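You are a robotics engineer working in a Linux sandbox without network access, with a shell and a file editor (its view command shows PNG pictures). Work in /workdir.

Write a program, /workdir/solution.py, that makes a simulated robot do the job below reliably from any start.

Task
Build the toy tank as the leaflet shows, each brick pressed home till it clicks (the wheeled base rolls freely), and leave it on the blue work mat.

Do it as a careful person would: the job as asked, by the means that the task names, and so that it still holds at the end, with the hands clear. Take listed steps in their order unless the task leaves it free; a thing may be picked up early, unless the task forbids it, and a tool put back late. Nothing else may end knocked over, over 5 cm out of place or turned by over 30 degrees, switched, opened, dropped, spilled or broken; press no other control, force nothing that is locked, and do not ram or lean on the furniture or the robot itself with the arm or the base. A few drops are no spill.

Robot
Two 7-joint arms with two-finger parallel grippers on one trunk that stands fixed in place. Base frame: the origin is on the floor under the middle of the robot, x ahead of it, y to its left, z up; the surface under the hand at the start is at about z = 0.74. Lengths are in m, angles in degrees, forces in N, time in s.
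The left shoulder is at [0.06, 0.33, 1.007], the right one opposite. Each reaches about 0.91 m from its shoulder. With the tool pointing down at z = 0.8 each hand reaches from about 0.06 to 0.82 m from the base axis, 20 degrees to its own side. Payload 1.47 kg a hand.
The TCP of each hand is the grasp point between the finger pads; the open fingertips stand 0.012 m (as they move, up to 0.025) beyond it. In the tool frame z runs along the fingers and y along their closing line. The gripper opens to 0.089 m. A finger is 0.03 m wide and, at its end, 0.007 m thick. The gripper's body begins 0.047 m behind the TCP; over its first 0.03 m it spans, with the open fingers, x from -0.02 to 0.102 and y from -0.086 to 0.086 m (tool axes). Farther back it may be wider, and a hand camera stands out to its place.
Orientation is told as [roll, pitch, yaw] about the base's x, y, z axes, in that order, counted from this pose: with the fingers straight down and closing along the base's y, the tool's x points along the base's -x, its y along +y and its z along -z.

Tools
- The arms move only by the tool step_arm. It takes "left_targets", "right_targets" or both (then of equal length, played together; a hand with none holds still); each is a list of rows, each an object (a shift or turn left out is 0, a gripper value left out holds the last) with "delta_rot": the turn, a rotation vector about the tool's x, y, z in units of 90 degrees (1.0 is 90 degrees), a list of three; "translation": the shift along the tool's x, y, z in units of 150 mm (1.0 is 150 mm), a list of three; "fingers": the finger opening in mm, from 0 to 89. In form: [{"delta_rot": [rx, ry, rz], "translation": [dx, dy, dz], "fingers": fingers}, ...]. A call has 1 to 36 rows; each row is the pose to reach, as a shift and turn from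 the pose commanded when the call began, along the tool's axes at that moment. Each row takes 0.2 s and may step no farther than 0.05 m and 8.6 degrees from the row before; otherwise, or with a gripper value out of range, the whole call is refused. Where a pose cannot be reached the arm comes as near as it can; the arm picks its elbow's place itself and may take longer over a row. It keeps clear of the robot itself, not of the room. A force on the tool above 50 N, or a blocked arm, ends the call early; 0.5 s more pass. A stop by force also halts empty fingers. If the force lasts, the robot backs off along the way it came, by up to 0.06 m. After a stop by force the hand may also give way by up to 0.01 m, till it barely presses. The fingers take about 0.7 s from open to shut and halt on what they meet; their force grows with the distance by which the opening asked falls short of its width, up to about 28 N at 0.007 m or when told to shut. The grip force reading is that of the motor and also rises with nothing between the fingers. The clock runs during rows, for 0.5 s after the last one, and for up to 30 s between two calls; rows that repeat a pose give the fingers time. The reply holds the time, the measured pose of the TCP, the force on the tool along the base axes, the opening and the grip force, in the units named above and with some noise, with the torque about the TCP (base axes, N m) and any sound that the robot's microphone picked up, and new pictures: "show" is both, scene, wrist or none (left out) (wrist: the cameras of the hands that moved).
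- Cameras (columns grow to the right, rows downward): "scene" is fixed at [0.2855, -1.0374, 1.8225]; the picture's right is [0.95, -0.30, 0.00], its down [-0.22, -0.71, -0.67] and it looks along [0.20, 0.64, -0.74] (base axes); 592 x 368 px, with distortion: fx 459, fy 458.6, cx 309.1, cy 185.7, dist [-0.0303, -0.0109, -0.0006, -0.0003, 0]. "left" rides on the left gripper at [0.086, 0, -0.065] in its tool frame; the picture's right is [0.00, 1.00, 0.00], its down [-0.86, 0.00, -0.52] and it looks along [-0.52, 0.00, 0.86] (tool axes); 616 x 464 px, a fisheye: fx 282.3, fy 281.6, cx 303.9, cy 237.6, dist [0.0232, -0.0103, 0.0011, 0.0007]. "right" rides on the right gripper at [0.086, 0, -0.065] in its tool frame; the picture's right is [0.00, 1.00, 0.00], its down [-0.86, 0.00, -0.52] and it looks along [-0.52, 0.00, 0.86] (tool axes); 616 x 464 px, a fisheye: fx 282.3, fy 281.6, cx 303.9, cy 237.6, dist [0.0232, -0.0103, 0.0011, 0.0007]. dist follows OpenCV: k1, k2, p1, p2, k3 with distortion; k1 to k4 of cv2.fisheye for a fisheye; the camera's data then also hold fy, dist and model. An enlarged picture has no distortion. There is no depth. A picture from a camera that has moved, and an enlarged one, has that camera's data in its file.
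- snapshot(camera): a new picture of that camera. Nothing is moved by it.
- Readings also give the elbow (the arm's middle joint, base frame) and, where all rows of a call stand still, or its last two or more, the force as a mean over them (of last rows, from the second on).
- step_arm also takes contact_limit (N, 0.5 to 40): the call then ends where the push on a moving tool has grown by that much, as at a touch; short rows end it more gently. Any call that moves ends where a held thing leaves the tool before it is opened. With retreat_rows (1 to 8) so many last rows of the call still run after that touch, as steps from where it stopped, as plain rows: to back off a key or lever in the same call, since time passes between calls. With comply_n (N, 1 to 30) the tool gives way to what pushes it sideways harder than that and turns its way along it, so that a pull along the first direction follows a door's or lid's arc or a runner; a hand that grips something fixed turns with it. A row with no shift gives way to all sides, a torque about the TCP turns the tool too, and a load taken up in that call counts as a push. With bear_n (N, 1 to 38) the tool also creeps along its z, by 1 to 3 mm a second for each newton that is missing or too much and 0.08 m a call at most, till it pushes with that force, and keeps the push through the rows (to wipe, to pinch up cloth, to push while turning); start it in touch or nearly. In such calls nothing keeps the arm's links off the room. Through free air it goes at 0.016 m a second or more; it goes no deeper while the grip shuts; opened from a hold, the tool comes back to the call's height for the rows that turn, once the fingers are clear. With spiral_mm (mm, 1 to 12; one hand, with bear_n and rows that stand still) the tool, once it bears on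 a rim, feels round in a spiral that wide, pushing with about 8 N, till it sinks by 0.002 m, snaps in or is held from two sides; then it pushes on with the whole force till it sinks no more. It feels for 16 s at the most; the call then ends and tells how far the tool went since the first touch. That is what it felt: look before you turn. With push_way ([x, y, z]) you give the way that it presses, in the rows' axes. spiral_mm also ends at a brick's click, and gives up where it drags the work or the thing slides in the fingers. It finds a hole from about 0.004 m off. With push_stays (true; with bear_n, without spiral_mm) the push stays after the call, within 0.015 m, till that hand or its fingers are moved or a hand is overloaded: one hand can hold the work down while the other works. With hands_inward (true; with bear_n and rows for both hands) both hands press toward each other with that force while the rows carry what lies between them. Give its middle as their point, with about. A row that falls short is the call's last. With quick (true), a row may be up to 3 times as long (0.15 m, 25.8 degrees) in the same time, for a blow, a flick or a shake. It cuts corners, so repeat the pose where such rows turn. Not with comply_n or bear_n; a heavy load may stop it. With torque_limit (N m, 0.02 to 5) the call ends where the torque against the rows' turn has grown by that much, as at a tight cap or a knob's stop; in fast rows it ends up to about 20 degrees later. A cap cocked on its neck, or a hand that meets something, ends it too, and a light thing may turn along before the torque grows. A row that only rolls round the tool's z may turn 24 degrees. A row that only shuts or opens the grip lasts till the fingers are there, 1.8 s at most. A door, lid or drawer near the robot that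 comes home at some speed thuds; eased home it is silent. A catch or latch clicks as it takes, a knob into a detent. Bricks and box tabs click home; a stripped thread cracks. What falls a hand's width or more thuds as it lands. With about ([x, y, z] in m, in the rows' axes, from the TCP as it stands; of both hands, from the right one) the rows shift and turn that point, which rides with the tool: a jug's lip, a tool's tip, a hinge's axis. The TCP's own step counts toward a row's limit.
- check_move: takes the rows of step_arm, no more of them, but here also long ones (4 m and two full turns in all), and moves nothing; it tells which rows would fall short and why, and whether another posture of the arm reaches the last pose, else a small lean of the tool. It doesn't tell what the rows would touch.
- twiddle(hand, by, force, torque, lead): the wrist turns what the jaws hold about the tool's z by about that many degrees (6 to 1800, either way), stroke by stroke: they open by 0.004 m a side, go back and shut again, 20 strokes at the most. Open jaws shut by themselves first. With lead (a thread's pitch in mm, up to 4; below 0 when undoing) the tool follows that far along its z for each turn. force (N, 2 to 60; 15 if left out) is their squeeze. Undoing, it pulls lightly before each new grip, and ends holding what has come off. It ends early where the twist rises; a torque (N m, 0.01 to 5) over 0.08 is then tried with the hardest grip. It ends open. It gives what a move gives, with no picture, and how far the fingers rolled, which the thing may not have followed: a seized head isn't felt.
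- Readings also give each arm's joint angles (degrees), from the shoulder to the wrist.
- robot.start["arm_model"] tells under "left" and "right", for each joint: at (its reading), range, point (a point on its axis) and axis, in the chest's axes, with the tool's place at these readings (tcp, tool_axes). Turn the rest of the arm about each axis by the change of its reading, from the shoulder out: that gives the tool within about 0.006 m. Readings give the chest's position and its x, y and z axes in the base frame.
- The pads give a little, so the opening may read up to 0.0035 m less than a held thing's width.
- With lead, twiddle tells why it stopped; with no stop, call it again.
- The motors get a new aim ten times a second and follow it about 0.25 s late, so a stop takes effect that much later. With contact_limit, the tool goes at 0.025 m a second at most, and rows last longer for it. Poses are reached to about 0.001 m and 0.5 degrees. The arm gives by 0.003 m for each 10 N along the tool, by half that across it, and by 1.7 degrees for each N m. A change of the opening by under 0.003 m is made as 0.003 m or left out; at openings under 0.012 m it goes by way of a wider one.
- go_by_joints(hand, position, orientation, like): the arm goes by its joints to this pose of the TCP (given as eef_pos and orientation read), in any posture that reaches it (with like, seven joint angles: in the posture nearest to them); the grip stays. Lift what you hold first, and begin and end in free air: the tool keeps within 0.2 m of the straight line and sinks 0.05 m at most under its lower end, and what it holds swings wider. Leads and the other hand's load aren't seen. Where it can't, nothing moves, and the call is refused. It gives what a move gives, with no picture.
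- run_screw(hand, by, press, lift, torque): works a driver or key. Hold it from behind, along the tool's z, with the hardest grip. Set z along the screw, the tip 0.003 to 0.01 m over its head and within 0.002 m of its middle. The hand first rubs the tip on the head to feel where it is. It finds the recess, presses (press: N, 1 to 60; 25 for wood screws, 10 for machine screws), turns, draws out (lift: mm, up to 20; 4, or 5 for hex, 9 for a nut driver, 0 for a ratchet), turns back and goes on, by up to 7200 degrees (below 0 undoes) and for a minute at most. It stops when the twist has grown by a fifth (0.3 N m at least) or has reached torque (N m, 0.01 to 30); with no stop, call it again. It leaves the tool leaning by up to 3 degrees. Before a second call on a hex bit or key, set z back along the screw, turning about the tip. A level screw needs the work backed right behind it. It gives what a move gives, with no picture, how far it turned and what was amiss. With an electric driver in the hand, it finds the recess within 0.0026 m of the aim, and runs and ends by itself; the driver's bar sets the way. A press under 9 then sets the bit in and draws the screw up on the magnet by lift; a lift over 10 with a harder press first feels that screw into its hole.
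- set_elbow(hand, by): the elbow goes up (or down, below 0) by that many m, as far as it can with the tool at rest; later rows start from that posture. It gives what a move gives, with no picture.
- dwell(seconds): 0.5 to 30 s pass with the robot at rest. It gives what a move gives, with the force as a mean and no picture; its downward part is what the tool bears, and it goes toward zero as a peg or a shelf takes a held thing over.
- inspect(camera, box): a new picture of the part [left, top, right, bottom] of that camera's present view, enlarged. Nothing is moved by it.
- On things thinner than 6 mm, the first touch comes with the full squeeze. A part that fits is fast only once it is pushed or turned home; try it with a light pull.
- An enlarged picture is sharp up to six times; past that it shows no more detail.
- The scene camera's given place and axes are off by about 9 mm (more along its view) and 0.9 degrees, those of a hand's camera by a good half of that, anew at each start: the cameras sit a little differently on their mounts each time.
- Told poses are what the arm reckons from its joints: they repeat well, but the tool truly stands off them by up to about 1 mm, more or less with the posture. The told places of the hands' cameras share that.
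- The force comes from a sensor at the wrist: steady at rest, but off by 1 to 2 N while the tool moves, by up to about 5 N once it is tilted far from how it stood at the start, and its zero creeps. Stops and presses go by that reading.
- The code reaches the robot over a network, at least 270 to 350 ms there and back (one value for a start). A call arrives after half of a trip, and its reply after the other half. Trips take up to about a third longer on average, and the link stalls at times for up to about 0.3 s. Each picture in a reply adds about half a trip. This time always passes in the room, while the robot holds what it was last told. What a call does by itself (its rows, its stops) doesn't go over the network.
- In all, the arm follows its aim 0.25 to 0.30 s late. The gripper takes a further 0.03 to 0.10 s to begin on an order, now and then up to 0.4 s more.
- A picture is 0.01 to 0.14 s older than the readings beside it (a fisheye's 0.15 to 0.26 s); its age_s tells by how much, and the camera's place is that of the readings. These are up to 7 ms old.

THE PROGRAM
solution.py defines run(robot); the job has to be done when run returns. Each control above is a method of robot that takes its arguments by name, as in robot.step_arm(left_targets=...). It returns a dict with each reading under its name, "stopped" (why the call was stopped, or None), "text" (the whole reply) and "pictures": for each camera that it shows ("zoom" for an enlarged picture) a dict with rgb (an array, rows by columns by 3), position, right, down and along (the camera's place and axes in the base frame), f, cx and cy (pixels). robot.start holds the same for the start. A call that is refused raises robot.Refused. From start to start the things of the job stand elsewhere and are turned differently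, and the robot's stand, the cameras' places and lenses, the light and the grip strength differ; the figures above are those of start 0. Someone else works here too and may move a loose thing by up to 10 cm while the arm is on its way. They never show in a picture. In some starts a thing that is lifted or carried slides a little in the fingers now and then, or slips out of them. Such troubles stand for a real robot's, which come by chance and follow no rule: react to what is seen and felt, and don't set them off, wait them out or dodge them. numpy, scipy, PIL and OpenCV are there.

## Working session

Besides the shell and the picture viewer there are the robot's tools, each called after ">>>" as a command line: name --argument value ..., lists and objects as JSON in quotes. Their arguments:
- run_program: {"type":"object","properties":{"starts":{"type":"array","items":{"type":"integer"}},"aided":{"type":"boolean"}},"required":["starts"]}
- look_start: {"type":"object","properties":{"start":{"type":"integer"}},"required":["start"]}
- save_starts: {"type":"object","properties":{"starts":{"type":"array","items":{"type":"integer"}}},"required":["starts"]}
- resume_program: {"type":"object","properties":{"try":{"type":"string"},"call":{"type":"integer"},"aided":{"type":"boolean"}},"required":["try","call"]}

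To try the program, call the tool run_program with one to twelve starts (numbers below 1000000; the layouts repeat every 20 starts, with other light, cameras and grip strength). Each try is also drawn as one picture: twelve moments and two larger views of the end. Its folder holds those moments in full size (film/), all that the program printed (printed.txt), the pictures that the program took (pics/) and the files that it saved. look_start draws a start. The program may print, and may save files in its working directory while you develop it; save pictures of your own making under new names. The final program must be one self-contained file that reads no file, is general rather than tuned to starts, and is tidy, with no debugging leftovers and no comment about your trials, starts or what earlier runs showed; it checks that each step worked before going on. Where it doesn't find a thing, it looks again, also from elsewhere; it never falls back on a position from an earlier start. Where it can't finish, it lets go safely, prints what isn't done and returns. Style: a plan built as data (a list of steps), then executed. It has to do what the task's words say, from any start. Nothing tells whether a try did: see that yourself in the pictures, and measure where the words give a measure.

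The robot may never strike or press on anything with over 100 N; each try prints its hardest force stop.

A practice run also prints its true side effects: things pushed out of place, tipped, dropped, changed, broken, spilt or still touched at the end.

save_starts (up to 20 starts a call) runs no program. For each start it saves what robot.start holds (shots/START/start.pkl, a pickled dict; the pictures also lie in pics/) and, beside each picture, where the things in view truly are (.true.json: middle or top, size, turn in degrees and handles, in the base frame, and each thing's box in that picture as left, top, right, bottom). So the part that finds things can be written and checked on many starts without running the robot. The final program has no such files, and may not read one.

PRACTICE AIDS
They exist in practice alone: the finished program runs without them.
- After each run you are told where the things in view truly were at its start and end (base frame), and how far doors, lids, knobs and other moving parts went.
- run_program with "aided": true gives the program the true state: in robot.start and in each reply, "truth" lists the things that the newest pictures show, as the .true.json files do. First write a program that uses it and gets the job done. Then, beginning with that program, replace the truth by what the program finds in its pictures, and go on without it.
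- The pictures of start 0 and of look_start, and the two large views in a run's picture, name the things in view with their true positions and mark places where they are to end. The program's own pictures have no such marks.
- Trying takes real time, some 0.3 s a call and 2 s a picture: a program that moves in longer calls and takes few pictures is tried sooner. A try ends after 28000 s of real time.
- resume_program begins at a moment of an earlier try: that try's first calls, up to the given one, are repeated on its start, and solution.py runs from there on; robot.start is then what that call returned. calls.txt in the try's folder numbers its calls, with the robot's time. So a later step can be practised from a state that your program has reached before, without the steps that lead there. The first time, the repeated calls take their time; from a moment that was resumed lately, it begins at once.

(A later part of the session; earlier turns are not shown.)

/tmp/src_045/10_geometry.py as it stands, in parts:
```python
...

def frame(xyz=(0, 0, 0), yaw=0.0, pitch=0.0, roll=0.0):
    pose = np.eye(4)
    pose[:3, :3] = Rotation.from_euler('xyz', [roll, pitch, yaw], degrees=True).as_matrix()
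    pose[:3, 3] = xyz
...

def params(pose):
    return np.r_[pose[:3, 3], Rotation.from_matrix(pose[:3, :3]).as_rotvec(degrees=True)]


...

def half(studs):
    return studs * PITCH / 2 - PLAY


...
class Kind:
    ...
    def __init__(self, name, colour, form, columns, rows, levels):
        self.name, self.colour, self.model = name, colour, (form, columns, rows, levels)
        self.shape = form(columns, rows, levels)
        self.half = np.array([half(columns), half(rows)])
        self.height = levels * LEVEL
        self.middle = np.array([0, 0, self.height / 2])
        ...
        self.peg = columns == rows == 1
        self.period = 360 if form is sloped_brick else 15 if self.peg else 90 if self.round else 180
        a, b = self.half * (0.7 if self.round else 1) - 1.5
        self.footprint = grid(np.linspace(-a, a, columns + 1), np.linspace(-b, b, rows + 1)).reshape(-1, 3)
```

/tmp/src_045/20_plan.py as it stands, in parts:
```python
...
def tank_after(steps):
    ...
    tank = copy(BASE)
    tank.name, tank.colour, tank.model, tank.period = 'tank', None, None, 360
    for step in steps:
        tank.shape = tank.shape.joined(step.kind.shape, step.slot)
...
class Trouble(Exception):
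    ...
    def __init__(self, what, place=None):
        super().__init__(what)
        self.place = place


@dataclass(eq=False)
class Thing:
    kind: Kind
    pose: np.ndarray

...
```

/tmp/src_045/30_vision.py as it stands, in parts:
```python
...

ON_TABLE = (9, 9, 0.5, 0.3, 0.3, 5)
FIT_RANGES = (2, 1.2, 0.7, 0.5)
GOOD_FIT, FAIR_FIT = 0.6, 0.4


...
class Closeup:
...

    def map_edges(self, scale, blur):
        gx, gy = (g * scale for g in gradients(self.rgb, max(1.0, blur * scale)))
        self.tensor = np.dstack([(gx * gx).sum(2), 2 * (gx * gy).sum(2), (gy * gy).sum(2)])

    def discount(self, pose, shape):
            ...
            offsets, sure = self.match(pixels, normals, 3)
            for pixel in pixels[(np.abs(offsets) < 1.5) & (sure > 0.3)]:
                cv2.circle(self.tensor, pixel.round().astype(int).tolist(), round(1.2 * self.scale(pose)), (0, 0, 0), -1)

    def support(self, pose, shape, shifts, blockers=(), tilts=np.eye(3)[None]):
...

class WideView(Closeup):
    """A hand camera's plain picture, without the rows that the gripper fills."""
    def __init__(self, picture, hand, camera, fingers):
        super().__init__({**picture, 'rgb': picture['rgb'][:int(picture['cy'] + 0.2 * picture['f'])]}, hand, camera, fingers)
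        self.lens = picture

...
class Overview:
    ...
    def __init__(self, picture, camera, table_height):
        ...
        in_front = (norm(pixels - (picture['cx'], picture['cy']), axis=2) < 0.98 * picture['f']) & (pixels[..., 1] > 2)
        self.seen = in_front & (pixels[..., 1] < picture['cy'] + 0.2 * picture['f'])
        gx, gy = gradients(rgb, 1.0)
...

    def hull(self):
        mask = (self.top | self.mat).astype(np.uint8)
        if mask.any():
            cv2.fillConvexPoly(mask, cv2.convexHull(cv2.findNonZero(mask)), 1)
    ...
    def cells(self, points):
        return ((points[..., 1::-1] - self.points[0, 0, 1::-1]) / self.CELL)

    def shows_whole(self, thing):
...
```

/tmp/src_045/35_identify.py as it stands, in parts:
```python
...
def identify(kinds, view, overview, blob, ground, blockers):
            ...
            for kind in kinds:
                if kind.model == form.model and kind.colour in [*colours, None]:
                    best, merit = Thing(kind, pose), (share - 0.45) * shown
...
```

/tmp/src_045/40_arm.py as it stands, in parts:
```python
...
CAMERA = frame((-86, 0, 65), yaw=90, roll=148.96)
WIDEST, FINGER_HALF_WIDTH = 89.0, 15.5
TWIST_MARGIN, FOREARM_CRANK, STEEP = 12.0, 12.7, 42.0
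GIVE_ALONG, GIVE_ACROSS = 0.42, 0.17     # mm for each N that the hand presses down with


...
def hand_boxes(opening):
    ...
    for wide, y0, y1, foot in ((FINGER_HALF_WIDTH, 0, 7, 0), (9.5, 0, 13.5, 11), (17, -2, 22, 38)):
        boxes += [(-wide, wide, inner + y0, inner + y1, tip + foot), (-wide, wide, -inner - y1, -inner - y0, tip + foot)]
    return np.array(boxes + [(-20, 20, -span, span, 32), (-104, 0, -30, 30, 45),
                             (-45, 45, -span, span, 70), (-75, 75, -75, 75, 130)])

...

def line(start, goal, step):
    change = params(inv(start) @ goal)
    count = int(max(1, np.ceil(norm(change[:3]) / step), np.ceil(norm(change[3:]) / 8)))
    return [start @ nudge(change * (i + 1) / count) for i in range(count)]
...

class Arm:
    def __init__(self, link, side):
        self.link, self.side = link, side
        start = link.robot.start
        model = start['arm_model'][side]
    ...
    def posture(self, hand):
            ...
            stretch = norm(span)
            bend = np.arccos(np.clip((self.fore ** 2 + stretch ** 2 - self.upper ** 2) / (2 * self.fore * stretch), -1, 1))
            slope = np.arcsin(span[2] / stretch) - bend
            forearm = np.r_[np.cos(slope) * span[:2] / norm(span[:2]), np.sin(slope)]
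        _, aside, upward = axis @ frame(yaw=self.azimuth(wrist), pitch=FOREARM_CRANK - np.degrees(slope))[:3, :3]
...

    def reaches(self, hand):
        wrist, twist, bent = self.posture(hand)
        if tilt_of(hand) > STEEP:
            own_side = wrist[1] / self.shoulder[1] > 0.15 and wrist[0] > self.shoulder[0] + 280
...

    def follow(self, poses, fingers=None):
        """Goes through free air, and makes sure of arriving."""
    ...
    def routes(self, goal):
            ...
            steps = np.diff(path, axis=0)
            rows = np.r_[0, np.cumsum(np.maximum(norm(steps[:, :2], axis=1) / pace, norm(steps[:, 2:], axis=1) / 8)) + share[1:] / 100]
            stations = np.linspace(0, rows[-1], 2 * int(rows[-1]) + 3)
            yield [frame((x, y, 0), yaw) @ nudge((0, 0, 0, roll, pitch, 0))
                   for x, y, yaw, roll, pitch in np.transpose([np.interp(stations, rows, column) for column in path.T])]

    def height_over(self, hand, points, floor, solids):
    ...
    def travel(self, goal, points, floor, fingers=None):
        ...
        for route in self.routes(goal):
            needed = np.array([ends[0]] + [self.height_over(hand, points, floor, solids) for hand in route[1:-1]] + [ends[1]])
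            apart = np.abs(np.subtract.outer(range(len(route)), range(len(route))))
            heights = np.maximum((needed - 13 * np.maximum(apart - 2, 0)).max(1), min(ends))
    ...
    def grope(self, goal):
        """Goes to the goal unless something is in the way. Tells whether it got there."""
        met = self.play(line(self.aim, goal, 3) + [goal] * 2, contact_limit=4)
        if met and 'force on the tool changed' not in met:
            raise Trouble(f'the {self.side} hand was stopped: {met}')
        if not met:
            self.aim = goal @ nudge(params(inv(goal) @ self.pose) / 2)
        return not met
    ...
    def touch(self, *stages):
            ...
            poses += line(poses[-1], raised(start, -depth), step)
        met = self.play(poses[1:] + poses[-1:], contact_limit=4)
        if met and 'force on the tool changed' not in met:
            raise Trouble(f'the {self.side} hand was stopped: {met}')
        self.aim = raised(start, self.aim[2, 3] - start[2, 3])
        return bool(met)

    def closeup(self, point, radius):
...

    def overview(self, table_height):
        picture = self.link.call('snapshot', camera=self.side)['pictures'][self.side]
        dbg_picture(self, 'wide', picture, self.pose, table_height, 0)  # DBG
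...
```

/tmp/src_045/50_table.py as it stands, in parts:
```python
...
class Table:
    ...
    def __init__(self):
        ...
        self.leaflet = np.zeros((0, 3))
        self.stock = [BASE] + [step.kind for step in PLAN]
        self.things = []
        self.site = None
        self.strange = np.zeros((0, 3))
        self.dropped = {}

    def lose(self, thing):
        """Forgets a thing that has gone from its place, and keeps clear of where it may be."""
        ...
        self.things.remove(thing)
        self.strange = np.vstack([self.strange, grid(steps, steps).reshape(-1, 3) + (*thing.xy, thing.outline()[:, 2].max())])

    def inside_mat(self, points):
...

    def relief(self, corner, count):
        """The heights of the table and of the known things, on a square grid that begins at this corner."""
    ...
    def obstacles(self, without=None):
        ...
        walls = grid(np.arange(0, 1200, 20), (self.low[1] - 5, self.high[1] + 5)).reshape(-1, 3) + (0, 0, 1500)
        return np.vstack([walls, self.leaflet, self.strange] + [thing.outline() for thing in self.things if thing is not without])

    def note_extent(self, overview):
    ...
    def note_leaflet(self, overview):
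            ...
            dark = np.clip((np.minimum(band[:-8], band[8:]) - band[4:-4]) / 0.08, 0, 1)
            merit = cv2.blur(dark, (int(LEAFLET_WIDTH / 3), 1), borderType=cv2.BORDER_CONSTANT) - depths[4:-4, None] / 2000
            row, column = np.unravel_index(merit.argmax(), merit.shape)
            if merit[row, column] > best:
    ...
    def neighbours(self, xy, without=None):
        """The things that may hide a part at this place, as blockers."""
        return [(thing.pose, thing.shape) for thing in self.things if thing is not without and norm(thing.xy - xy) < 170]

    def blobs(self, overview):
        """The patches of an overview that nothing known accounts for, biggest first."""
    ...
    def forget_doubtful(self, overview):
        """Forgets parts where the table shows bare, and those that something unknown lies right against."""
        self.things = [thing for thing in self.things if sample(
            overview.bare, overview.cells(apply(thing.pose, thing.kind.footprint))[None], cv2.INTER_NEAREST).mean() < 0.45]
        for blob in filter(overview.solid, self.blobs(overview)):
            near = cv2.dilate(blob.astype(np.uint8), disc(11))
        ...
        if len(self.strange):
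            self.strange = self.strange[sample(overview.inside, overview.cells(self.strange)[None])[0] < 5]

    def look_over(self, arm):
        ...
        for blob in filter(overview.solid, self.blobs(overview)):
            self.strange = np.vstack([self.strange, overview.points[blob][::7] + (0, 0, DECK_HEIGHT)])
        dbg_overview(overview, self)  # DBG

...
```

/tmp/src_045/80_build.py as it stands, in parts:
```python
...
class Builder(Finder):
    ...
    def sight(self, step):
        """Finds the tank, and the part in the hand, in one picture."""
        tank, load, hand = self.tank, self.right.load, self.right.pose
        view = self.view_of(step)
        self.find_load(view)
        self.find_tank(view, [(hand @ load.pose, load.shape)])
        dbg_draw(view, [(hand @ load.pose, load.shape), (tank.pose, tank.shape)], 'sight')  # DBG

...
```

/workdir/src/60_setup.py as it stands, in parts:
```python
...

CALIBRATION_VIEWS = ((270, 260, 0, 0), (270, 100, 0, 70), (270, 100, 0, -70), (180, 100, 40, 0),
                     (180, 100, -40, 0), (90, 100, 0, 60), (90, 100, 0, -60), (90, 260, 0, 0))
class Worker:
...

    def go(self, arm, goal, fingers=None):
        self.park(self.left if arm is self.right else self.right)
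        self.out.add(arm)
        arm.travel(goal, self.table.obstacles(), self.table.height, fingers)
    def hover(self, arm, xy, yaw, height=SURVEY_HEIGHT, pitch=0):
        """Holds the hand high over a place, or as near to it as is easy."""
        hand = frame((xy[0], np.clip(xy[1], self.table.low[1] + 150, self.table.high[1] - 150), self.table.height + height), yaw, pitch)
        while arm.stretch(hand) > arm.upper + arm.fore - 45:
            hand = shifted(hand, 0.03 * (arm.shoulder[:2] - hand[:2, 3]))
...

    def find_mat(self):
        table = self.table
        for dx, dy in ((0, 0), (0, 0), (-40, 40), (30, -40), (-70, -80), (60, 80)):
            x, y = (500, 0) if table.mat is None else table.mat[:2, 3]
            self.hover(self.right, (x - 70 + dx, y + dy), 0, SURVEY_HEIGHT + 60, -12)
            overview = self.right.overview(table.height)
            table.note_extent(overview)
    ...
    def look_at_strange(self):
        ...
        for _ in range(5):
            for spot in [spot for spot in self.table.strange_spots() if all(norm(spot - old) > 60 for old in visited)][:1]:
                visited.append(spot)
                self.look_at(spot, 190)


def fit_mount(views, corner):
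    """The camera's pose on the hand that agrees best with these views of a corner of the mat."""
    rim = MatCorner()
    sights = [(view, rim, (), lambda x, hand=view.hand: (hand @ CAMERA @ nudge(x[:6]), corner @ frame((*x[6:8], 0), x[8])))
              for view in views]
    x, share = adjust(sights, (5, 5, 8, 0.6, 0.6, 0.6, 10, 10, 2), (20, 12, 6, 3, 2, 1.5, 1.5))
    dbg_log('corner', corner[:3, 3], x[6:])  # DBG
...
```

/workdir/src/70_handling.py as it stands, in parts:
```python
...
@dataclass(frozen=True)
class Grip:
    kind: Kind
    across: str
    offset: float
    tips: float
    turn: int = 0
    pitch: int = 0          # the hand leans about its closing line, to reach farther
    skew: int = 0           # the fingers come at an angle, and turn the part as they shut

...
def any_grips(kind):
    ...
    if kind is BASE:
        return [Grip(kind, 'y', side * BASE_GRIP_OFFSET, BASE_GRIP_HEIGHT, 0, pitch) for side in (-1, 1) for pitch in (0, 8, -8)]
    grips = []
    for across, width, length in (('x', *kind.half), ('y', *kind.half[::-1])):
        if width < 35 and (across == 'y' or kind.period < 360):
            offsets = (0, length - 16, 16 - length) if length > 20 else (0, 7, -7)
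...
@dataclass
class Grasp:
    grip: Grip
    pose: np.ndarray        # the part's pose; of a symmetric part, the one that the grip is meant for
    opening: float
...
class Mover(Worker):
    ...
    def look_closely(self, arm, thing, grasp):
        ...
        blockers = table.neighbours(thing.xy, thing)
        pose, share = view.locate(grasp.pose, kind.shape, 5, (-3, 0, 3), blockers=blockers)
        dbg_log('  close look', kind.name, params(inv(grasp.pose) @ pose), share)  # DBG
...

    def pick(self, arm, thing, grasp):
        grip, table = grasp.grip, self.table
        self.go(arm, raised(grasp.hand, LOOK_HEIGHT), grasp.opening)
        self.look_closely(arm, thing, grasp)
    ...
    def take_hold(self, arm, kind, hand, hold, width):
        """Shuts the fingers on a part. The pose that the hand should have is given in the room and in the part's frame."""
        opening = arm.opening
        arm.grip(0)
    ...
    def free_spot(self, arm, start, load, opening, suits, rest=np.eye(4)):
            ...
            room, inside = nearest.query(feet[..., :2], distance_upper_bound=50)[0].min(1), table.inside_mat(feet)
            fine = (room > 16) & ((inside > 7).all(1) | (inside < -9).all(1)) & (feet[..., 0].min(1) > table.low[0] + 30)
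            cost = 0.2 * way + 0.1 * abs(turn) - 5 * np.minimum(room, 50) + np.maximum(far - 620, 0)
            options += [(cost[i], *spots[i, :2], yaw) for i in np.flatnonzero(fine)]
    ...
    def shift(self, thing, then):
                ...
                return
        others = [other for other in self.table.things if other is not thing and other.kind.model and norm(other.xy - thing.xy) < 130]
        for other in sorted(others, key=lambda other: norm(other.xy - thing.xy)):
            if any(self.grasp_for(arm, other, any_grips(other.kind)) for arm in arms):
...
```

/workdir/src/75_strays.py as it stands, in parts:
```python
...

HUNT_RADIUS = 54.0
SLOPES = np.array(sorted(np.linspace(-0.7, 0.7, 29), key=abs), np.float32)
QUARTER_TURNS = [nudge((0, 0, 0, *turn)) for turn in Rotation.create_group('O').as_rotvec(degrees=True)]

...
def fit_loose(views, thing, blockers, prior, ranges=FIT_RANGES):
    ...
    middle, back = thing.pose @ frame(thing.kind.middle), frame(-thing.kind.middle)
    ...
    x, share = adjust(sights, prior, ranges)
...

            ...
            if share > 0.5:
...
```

```bash
cd /workdir; python - <<'EOF'
import sys; sys.path.insert(0,'dev')
from ed import *
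# ---- geometry
f='10_geometry.py'
sub(f,'''def frame(xyz=(0, 0, 0), yaw=0.0, pitch=0.0, roll=0.0):
''','''def frame(xyz=(0, 0, 0), yaw=0.0, pitch=0.0, roll=0.0):
    """A pose, as a 4 x 4 matrix."""
''')
sub(f,'''def params(pose):
''','''def params(pose):
    """The shift and the rotation vector of a pose."""
''')
sub(f,'''def half(studs):
''','''def half(studs):
    """Half the length of a part with so many studs in a row."""
''')
sub(f,'''        self.period = 360 if form is sloped_brick else 15 if self.peg else 90 if self.round else 180
''','''        self.sloped = form is sloped_brick
        self.period = 360 if self.sloped else 15 if self.peg else 90 if self.round else 180     # its symmetry
''')
sub(f,'''        self.shape = form(columns, rows, levels)
''','''        self.shape = form(columns, rows, levels)
        self.is_tank = False
''')
# ---- plan
f='20_plan.py'
sub(f,'''    tank.name, tank.colour, tank.model, tank.period = 'tank', None, None, 360
''','''    tank.name, tank.colour, tank.model, tank.period, tank.is_tank = 'tank', None, None, 360, True
''')
sub(f,'''        self.place = place

''','''        self.place = place


class Missing(Trouble):
    """A thing was looked for everywhere, in vain."""

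''')
sub(f,'''class Thing:
''','''class Thing:
    """A part or the tank, and where it is."""
''')
# ---- vision
f='30_vision.py'
sub(f,'''ON_TABLE = (9, 9, 0.5, 0.3, 0.3, 5)
FIT_RANGES = (2, 1.2, 0.7, 0.5)
GOOD_FIT, FAIR_FIT = 0.6, 0.4
''','''# A prior tells how far a fit may be expected to shift a shape along, and turn it round, its x, y and z.
ON_TABLE = (9, 9, 0.5, 0.3, 0.3, 5)
ON_RIM = (9, 9, 1, 1, 1, 4)         # partly on the mat
FIT_RANGES = (2, 1.2, 0.7, 0.5)     # how far an edge is looked for, round by round
GOOD_FIT, FAIR_FIT = 0.6, 0.4       # shares of a shape's edges that are found
''')
sub(f,'''            for pixel in pixels[(np.abs(offsets) < 1.5) & (sure > 0.3)]:
                cv2.circle(self.tensor, pixel.round().astype(int).tolist(), round(1.2 * self.scale(pose)), (0, 0, 0), -1)
''','''            for pixel in pixels[(np.abs(offsets) < 1.5) & (sure > 0.3)].round().astype(int):
                cv2.circle(self.tensor, pixel.tolist(), round(1.2 * self.scale(pose)), (0, 0, 0), -1)
''')
sub(f,'''        super().__init__({**picture, 'rgb': picture['rgb'][:int(picture['cy'] + 0.2 * picture['f'])]}, hand, camera, fingers)
''','''        super().__init__({**picture, 'rgb': picture['rgb'][:int(gripper_row(picture))]}, hand, camera, fingers)
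''')
sub(f,'''class WideView(Closeup):''','''def gripper_row(picture):
    """The row of a hand camera's plain picture below which the gripper fills it."""
    return picture['cy'] + 0.2 * picture['f']


class WideView(Closeup):''')
sub(f,'''(pixels[..., 1] < picture['cy'] + 0.2 * picture['f'])''','''(pixels[..., 1] < gripper_row(picture))''')
sub(f,'''    def map_edges(self, scale, blur):
''','''    def map_edges(self, scale, blur):
        """Works out how strong an edge each pixel has in any direction."""
''')
sub(f,'''    def hull(self):
''','''    def hull(self):
        """The cells that lie within the table's outline."""
''')
sub(f,'''        return ((points[..., 1::-1] - self.points[0, 0, 1::-1]) / self.CELL)
''','''        return (points[..., 1::-1] - self.points[0, 0, 1::-1]) / self.CELL

    def read(self, layer, points):
        """What one of the map's layers holds at these points."""
        return sample(layer, self.cells(points)[None], cv2.INTER_NEAREST)[0]
''')
# ---- arm
f='40_arm.py'
sub(f,'''        boxes += [(-wide, wide, inner + y0, inner + y1, tip + foot), (-wide, wide, -inner - y1, -inner - y0, tip + foot)]
''','''        boxes += [(-wide, wide, inner + y0, inner + y1, tip + foot),
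                  (-wide, wide, -inner - y1, -inner - y0, tip + foot)]
''')
sub(f,'''            bend = np.arccos(np.clip((self.fore ** 2 + stretch ** 2 - self.upper ** 2) / (2 * self.fore * stretch), -1, 1))
            slope = np.arcsin(span[2] / stretch) - bend
''','''            cosine = (self.fore ** 2 + stretch ** 2 - self.upper ** 2) / (2 * self.fore * stretch)
            slope = np.arcsin(span[2] / stretch) - np.arccos(np.clip(cosine, -1, 1))
''')
sub(f,'''            rows = np.r_[0, np.cumsum(np.maximum(norm(steps[:, :2], axis=1) / pace, norm(steps[:, 2:], axis=1) / 8)) + share[1:] / 100]
''','''            durations = np.maximum(norm(steps[:, :2], axis=1) / pace, norm(steps[:, 2:], axis=1) / 8)
            rows = np.r_[0, np.cumsum(durations)] + share / 100
''')
sub(f,'''            yield [frame((x, y, 0), yaw) @ nudge((0, 0, 0, roll, pitch, 0))
                   for x, y, yaw, roll, pitch in np.transpose([np.interp(stations, rows, column) for column in path.T])]
''','''            path = np.transpose([np.interp(stations, rows, column) for column in path.T])
            yield [frame((x, y, 0), yaw) @ nudge((0, 0, 0, roll, pitch, 0)) for x, y, yaw, roll, pitch in path]
''')
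sub(f,'''            needed = np.array([ends[0]] + [self.height_over(hand, points, floor, solids) for hand in route[1:-1]] + [ends[1]])
''','''            needed = np.r_[ends[0], [self.height_over(hand, points, floor, solids) for hand in route[1:-1]], ends[1]]
''')
sub(f,'''def line(start, goal, step):
''','''def line(start, goal, step):
    """Poses that lead straight to the goal in steps of at most this length."""
''')
sub(f,'''class Arm:
''','''class Arm:
    """One arm with its camera. Its aim is the pose it was last sent to; its load is given in the hand's frame."""

''')
sub(f,'''    def reaches(self, hand):
''','''    def reaches(self, hand):
        """Whether the hand can work at this pose."""
''')
sub(f,'''    def overview(self, table_height):
''','''    def overview(self, table_height):
''')
sub(f,'''        met = self.play(line(self.aim, goal, 3) + [goal] * 2, contact_limit=4)
        if met and 'force on the tool changed' not in met:
            raise Trouble(f'the {self.side} hand was stopped: {met}')
        if not met:
''','''        met = self.feel(line(self.aim, goal, 3) + [goal] * 2)
        if not met:
''')
sub(f,'''        met = self.play(poses[1:] + poses[-1:], contact_limit=4)
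        if met and 'force on the tool changed' not in met:
            raise Trouble(f'the {self.side} hand was stopped: {met}')
        self.aim = raised(start, self.aim[2, 3] - start[2, 3])
        return bool(met)
''','''        met = self.feel(poses[1:] + poses[-1:])
        self.aim = raised(start, self.aim[2, 3] - start[2, 3])
        return met
''')
sub(f,'''    def follow(self, poses, fingers=None):''','''    def feel(self, poses):
        """Runs through poses until the hand touches something. Tells whether it did."""
        stopped = self.play(poses, contact_limit=TOUCH_FORCE)
        if stopped and 'force on the tool changed' not in stopped:
            raise Trouble(f'the {self.side} hand was stopped: {stopped}')
        return bool(stopped)

    def follow(self, poses, fingers=None):''')
sub(f,'''TWIST_MARGIN, FOREARM_CRANK, STEEP = 12.0, 12.7, 42.0
''','''TWIST_MARGIN, FOREARM_CRANK, STEEP = 12.0, 12.7, 42.0
TOUCH_FORCE = 4.0
''')
# ---- table
f='50_table.py'
sub(f,'''        self.strange = np.vstack([self.strange, grid(steps, steps).reshape(-1, 3) + (*thing.xy, thing.outline()[:, 2].max())])
''','''        self.beware(grid(steps, steps).reshape(-1, 3) + (*thing.xy, thing.outline()[:, 2].max()))
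''')
sub(f,'''    def lose(self, thing):''','''    def beware(self, points):
        self.strange = np.vstack([self.strange, points])

    def lose(self, thing):''')
sub(f,'''                self.strange = np.vstack([self.strange, overview.points[blob][::7] + (0, 0, DECK_HEIGHT)])
'''[4:],'''            self.beware(overview.points[blob][::7] + (0, 0, DECK_HEIGHT))
''')
sub(f,'''        self.stock = [BASE] + [step.kind for step in PLAN]
        self.things = []
        self.site = None
        self.strange = np.zeros((0, 3))
        self.dropped = {}
''','''        self.stock = [BASE] + [step.kind for step in PLAN]      # what must be there
        self.things = []                                        # what has been found of it
        self.strange = np.zeros((0, 3))                         # points on what could not be made out
        self.dropped = {}                                       # where a kind of part left a hand
        self.site = None                                        # the finished tank, where it is to stand
''')
sub(f,'''        return np.vstack([walls, self.leaflet, self.strange] + [thing.outline() for thing in self.things if thing is not without])
''','''        outlines = [thing.outline() for thing in self.things if thing is not without]
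        return np.vstack([walls, self.leaflet, self.strange, *outlines])
''')
sub(f,'''            merit = cv2.blur(dark, (int(LEAFLET_WIDTH / 3), 1), borderType=cv2.BORDER_CONSTANT) - depths[4:-4, None] / 2000
''','''            along = cv2.blur(dark, (int(LEAFLET_WIDTH / 3), 1), borderType=cv2.BORDER_CONSTANT)
            merit = along - depths[4:-4, None] / 2000
''')
sub(f,'''        return [(thing.pose, thing.shape) for thing in self.things if thing is not without and norm(thing.xy - xy) < 170]
''','''        return [(thing.pose, thing.shape) for thing in self.things
                if thing is not without and norm(thing.xy - xy) < 170]
''')
sub(f,'''        self.things = [thing for thing in self.things if sample(
            overview.bare, overview.cells(apply(thing.pose, thing.kind.footprint))[None], cv2.INTER_NEAREST).mean() < 0.45]
''','''        self.things = [thing for thing in self.things
                       if overview.read(overview.bare, apply(thing.pose, thing.kind.footprint)).mean() < 0.45]
''')
sub(f,'''sample(overview.inside, overview.cells(self.strange)[None])[0] < 5]''','''overview.read(overview.inside, self.strange) < 5]''')
sub(f,'''    def relief(self, corner, count):''','''    def prior(self, thing):
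        return ON_TABLE if self.stands_level(thing) else ON_RIM

    def relief(self, corner, count):''')
# ---- setup
f='60_setup.py'
sub(f,'''        hand = frame((xy[0], np.clip(xy[1], self.table.low[1] + 150, self.table.high[1] - 150), self.table.height + height), yaw, pitch)
''','''        y = np.clip(xy[1], self.table.low[1] + 150, self.table.high[1] - 150)
        hand = frame((xy[0], y, self.table.height + height), yaw, pitch)
''')
sub(f,'''            for spot in [spot for spot in self.table.strange_spots() if all(norm(spot - old) > 60 for old in visited)][:1]:
                visited.append(spot)
                self.look_at(spot, 190)
''','''            spots = [spot for spot in self.table.strange_spots() if all(norm(spot - old) > 60 for old in visited)]
            if not spots:
                break
            visited.append(spots[0])
            self.look_at(spots[0], 190)
''')
sub(f,'''    rim = MatCorner()
    sights = [(view, rim, (), lambda x, hand=view.hand: (hand @ CAMERA @ nudge(x[:6]), corner @ frame((*x[6:8], 0), x[8])))
              for view in views]
''','''    def poses(hand, x):
        return hand @ CAMERA @ nudge(x[:6]), corner @ frame((*x[6:8], 0), x[8])

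    sights = [(view, MatCorner(), (), partial(poses, view.hand)) for view in views]
''')
sub(f,'''CALIBRATION_VIEWS = (''','''# The hand's twist on the forearm, its height, and its shift along and across the fingers.
CALIBRATION_VIEWS = (''')
sub(f,'''    def go(self, arm, goal, fingers=None):
''','''    def go(self, arm, goal, fingers=None):
        """Takes a hand to a pose over the table, once the other is out of the way."""
''')
sub(f,'''    def find_mat(self):
        table = self.table
        for dx, dy in ((0, 0), (0, 0), (-40, 40), (30, -40), (-70, -80), (60, 80)):
            x, y = (500, 0) if table.mat is None else table.mat[:2, 3]
''','''    def find_mat(self):
        """Looks from one place after another until the whole mat and the leaflet's foot are in view."""
        table = self.table
        for dx, dy in ((0, 0), (0, 0), (-40, 40), (30, -40), (-70, -80), (60, 80)):
            x, y = (self.right.shoulder[0] + EASY_REACH, 0) if table.mat is None else table.mat[:2, 3]
''')
sub('40_arm.py','''WIDEST, FINGER_HALF_WIDTH = 89.0, 15.5
''','''WIDEST, FINGER_HALF_WIDTH, EASY_REACH = 89.0, 15.5, 440.0
''')
# ---- handling
f='70_handling.py'
sub(f,'''        return [Grip(kind, 'y', side * BASE_GRIP_OFFSET, BASE_GRIP_HEIGHT, 0, pitch) for side in (-1, 1) for pitch in (0, 8, -8)]
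''','''        return [Grip(kind, 'y', side * BASE_GRIP_OFFSET, BASE_GRIP_HEIGHT, 0, pitch)
                for side in (-1, 1) for pitch in (0, 8, -8)]
''')
sub(f,'''(across == 'y' or kind.period < 360)''','''(across == 'y' or not kind.sloped)''')
sub(f,'''        """Shuts the fingers on a part. The pose that the hand should have is given in the room and in the part's frame."""
''','''        """Shuts the fingers on a part. The hand should be at the pose hand, which is hold in the part's frame."""
''')
sub(f,'''            fine = (room > 16) & ((inside > 7).all(1) | (inside < -9).all(1)) & (feet[..., 0].min(1) > table.low[0] + 30)
''','''            level = (inside > 7).all(1) | (inside < -9).all(1)
            fine = (room > 16) & level & (feet[..., 0].min(1) > table.low[0] + 30)
''')
sub(f,'''        others = [other for other in self.table.things if other is not thing and other.kind.model and norm(other.xy - thing.xy) < 130]
''','''        others = [other for other in self.table.parts() if other is not thing and norm(other.xy - thing.xy) < 130]
''')
sub('50_table.py','''    def beware(self, points):''','''    def parts(self):
        return [thing for thing in self.things if not thing.kind.is_tank]

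    def tanks(self):
        return [thing for thing in self.things if thing.kind.is_tank]

    def beware(self, points):''')
sub(f,'''(-3, 0, 3), blockers=blockers)''','''(-3, 0, 3), table.prior(thing), blockers)''')
sub(f,'''class Grip:
    kind: Kind
    across: str
    offset: float
    tips: float
    turn: int = 0
''','''class Grip:
    """How the fingers hold a part; across, offset and tips are as in a Step."""
    kind: Kind
    across: str
    offset: float
    tips: float
    turn: int = 0           # the hand may be turned half round
''')
sub(f,'''class Grasp:
''','''class Grasp:
    """A grip on a part where it lies."""
''')
sub(f,'''    def pick(self, arm, thing, grasp):
''','''    def pick(self, arm, thing, grasp):
        """Takes a part up. The fingertips feel for the table first, so that they grip at the right height."""
''')
# ---- strays
f='75_strays.py'
sub(f,'''    sights = [(view, thing.shape, blockers, lambda x, camera=view.camera: (camera, about(middle, x) @ back)) for view in views]
''','''    sights = [(view, thing.shape, blockers, lambda x, camera=view.camera: (camera, about(middle, x) @ back))
              for view in views]
''')
between(f,'''        shares = np.array([fit_loose([view]''','''        merit = (shares - 0.5)''','''        shares = np.array([fit_loose([view], guess, blockers, AT_REST, (0.7, 0.5))[1] for view in views])
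        fresh, shown = np.transpose([np.hstack(view.support(guess.pose, kind.shape, np.zeros((1, 3)), blockers))
                                     for view in views])
''')
sub(f,'''            if any(kind.colour in [*colours_of(view, guess.pose, kind.shape, table.white, blockers), None] for view in views):
''','''            if kind.is_tank or any(kind.colour in colours_of(view, guess.pose, kind.shape, table.white, blockers)
                                   for view in views):
''')
sub(f,'''HUNT_RADIUS = 54.0
''','''HUNT_RADIUS = 54.0
AT_REST = (0.3, 0.3, 0.1, 0.3, 0.3, 0.3)
''')
sub(f,'''            table.things = [thing for thing in table.things if not thing.kind.model]
''','''            table.things = table.tanks()
''')
sub(f,'''            tanks = [apply(thing.pose, (x, 0, 0))[:2] for thing in table.things if not thing.kind.model for x in (-45, 45)]
            for spot in table.strange_spots()[:4] + tanks * (kind in table.dropped):
''','''            ends = [apply(tank.pose, (x, 0, 0))[:2] for tank in table.tanks() for x in (-45, 45)]
            for spot in table.strange_spots()[:4] + (ends if kind in table.dropped else []):
''')
sub(f,'''raise Trouble(f'no {kind.name} was found')''','''raise Missing(f'no {kind.name} was found')''')
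sub(f,'''        table.strange = np.vstack([table.strange, Thing(kind, spot).outline()[::10]])
''','''        table.beware(Thing(kind, spot).outline()[::10])
''')
sub(f,'''ease = min(bite, 9) - lever / 10 - -turn % 90 / 10 - (abs(pitch) + abs(pitch + turn)) / 40''','''ease = min(bite, 9) - lever / 10 - (90 - turn) % 90 / 10 - (abs(pitch) + abs(pitch + turn)) / 40''')
sub('35_identify.py','''kind.colour in [*colours, None]:''','''(kind.is_tank or kind.colour in colours):''')
# ---- build
f='80_build.py'
sub(f,'''                if table.inside_mat(points).min() > 8 and min(clearance(hand, WIDEST, table.leaflet) for hand in hands) > 12:
                    gaps = np.array([part.query(points[:, :2])[0].min() for part in parts])
                    cost = (100 * (gaps < 15).sum() + 20 * (gaps < 60).sum() + 0.5 * abs(arm.distance((x, y)) - 440)
                            - min(table.inside_mat(points).min(), 18))
''','''                margin = table.inside_mat(points).min()
                if margin > 8 and all(clearance(hand, WIDEST, table.leaflet) > 12 for hand in hands):
                    gaps = np.array([part.query(points[:, :2])[0].min() for part in parts])
                    crowding = 100 * (gaps < 15).sum() + 20 * (gaps < 60).sum()
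                    cost = crowding + 0.5 * abs(arm.distance((x, y)) - EASY_REACH) - min(margin, 18)
''')
sub(f,'''        for thing in table.things:
            gap = site.query(thing.outline()[:, :2])[0].min()
            if thing.kind.model and thing.kind is not BASE and (gap < 15''','''        for thing in table.parts():
            gap = site.query(thing.outline()[:, :2])[0].min()
            if thing.kind is not BASE and (gap < 15''')
sub(f,'''        pose = self.tank.pose
        return self.right.closeup(0.6 * (pose @ step.slot)[:3, 3] + 0.4 * apply(pose, (0, 0, DECK_HEIGHT)) + (0, 0, 10), 80)
''','''        middle = 0.6 * step.slot[:3, 3] + (0, 0, 0.4 * DECK_HEIGHT + 10)
        return self.right.closeup(apply(self.tank.pose, middle), 80)
''')
between(f,'''            shifts = np.array(list(product(np.arange(-sideways''','''        for share, pose in (unmoved, slid)''','''            shifts = np.array(list(product(np.arange(-sideways, sideways + 0.1, 0.75), [0], slides)))
            leaning = hand @ about(load.pose, (0, 0, 0, 0, pitch, 0))
            start = inv(hand) @ view.search([leaning], load.shape, shifts @ hand[:3, :3].T, blockers)
            x, share = adjust([(view, load.shape, blockers, lambda x: (view.camera, hand @ about(start, x)))], prior)
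            return share, about(start, x)

        unmoved = fit(0, 4.5, [0], (3, 1, 0.25, 0.3, 1.5, twist))
        sideways, prior = (0, 0.3) if load.kind.round else (3, 2)
        slid = max((fit(pitch, sideways, range(-11, 7), (prior, 1, 3, 0.3, 3, twist)) for pitch in range(-9, 10, 3)),
                   key=lambda result: result[0])
''')
sub(f,'''        load = self.right.load
        blockers = [(self.tank.pose, self.tank.shape)]
''','''        load, hand = self.right.load, view.hand
        blockers = [(self.tank.pose, self.tank.shape)]
''')
sub(f,'''    def find_tank(self, view, blockers=()):
''','''    def find_tank(self, view, blockers=()):
        """Finds the tank, which may have rolled some way."""
''')
sub(f,'''        pose = view.search([tank.pose @ frame(yaw=turn) for turn in (0, -1.5, 1.5, -3, 3)], tank.shape, shifts, blockers)
        level = self.table.stands_level(tank)
        pose, share = view.refine(pose, tank.shape, (9, 9, 0.25, 0.02, 0.02, 3) if level else (9, 9, 1, 1, 1, 3), blockers)
''','''        poses = [tank.pose @ frame(yaw=turn) for turn in (0, -1.5, 1.5, -3, 3)]
        pose = view.search(poses, tank.shape, shifts, blockers)
        level = self.table.stands_level(tank)
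        pose, share = view.refine(pose, tank.shape, ON_WHEELS if level else ON_RIM, blockers)
''')
sub(f,'''SIGHT_HEIGHT = 31.0
FEEL_FORCE = 4.0
TRIES = 8
''','''SIGHT_HEIGHT = 31.0
ON_WHEELS = (9, 9, 0.25, 0.02, 0.02, 3)
PEG_PUSHES, PUSHES = (4, 9), (4, 12, 20, 26, 32, 38)
TRIES = 8
''')
sub(f,'''        aim = (inv(self.tank.pose) @ arm.aim)[:2, :2] @ dodge + (0.25 * step.ledge, 0.35 * arm.inward() @ self.tank.pose[:3, 1])
''','''        lead = 0.25 * step.ledge, 0.35 * arm.inward() @ self.tank.pose[:3, 1]
        aim = (inv(self.tank.pose) @ arm.aim)[:2, :2] @ dodge + lead
''')
sub(f,'''        heights = []
        for force, sway in ((FEEL_FORCE, None), (FEEL_FORCE, 2.4 * across), (0.7 * step.force, None), (step.force, None)):
''','''        presses = (TOUCH_FORCE, None), (TOUCH_FORCE, 2.4 * across), (0.7 * step.force, None), (step.force, None)
        heights = []
        for force, sway in presses:
''')
sub(f,'''        if norm(way) > 8 and all(others.query(tank.outline()[:, :2] + share * way)[0].min() > 4 for share in (0.3, 0.6, 1)):
''','''        gap = min(others.query(tank.outline()[:, :2] + share * way)[0].min() for share in (0.3, 0.6, 1))
        if norm(way) > 8 and gap > 4:
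''')
sub(f,'''x = -8 if kind.period == 360 else''','''x = -PITCH / 2 if kind.sloped else''')
sub(f,'''for force in (4, 9) if kind.peg else (4, 12, 20, 26, 32, 38):''','''for force in PEG_PUSHES if kind.peg else PUSHES:''')
sub(f,'''        """Takes up the next part again if it lies at its place, and leaves it if it sticks. Tells whether it lay there."""
''','''        """Tells whether a dropped part lies at its place. If so it is taken up again, or left where it sticks."""
''')
sub(f,'''        self.tank, self.done = None, []
        self.placed, self.clicks_before = None, 0
''','''        self.tank = None
        self.done = []              # the steps whose parts have clicked home
        self.placed = None          # the step whose part is on its studs, but not yet known to be home
        self.clicks_before = 0      # how many clicks had been heard before that part went on
''')
sub(f,'''    def set_base(self):
''','''    def set_base(self):
        """Makes room on the mat, and sets the wheeled base there."""
''')
sub(f,'''            except Trouble as new:
                trouble = new
            except (ValueError, cv2.error) as error:''','''            except Trouble as new:
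                if isinstance(trouble, Missing) and isinstance(new, Missing):
                    break
                trouble = new
            except (ValueError, IndexError, cv2.error) as error:''')
EOF
python dev/build.py final; python dev/names.py | head -30; awk 'length>120' solution.py; grep -n "kind.model\|period" src/*.py | grep -v DBG
```

```text
unused local z in seen_from
unused local height in seen_from
unused local x in wheeled_base
unused local line in match
unused local across in match
unused local shape in search
unused local blockers in search
unused local labels in __init__
unused local traits in colours_of
unused local stations in routes
unused local solids in travel
unused local without in obstacles
unused local xy in neighbours
unused local without in neighbours
unused local labels in blobs
unused local near in forget_doubtful
unused local x in stations
unused local y in stations
unused local poses in fit_mount
unused local cost in free_spot
unused local pose in lambda
unused local blockers in fit_loose
unused local topples in turnings
unused local slot in grips_for
unused local tank in sight
unused ['run']
unknown attrs ['CELL']
longest line 119 over 120: 0
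src/10_geometry.py:75:def wrap(angle, period=360):
src/10_geometry.py:76:    return (angle + period / 2) % period - period / 2
src/10_geometry.py:275:        self.period = 360 if self.sloped else 15 if self.peg else 90 if self.round else 180     # its symmetry
src/20_plan.py:77:    tank.name, tank.colour, tank.model, tank.period, tank.is_tank = 'tank', None, None, 360, True
src/35_identify.py:45:    for kind in sorted({kind.model: kind for kind in kinds}.values(), key=lambda kind: -len(kind.shape.points)):
src/35_identify.py:48:        turns = np.add.outer(headings, range(0, kind.period, 90)).ravel()
src/35_identify.py:50:        for turn in range(0, kind.period, 15 if kind.peg else 10) if kind.round else turns:
src/35_identify.py:72:                if kind.model == form.model and (kind.is_tank or kind.colour in colours):
src/70_handling.py:53:                      for offset, turn, pitch, skew in product(offsets, range(0, kind.period, 180), PITCHES, skews)]
src/70_handling.py:73:    poses = [thing.pose @ frame(yaw=turn) for turn in range(0, 360, thing.kind.period)]
src/75_strays.py:13:    sides = [frame(pitch=90) @ frame(yaw=spin) for spin in np.arange(0, kind.period, 22.5 if kind.round else 90)]
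src/75_strays.py:16:    for face, period in [(frame(), kind.period), (frame(roll=180), kind.period)] + [(side, 360) for side in sides]:
src/75_strays.py:17:        for yaw in np.arange(0, period, step):
src/80_build.py:392:        twist = 0 if kind.peg else wrap(yaw_of(off), kind.period)
```

```bash
cd /workdir; python - <<'EOF'
import sys; sys.path.insert(0,'dev')
from ed import *
sub('80_build.py','''        tank, load, hand = self.tank, self.right.load, self.right.pose
''','''        load, hand = self.right.load, self.right.pose
''')
sub('80_build.py','''(tank.pose, tank.shape)], 'sight')''','''(self.tank.pose, self.tank.shape)], 'sight')''')
EOF
python dev/build.py dev/t_go.py; cp -r src /tmp/src_046; nproc; df -h /workdir | tail -1
```

```text
2
/dev/vda        252G  8.9G   73G  11% /
```

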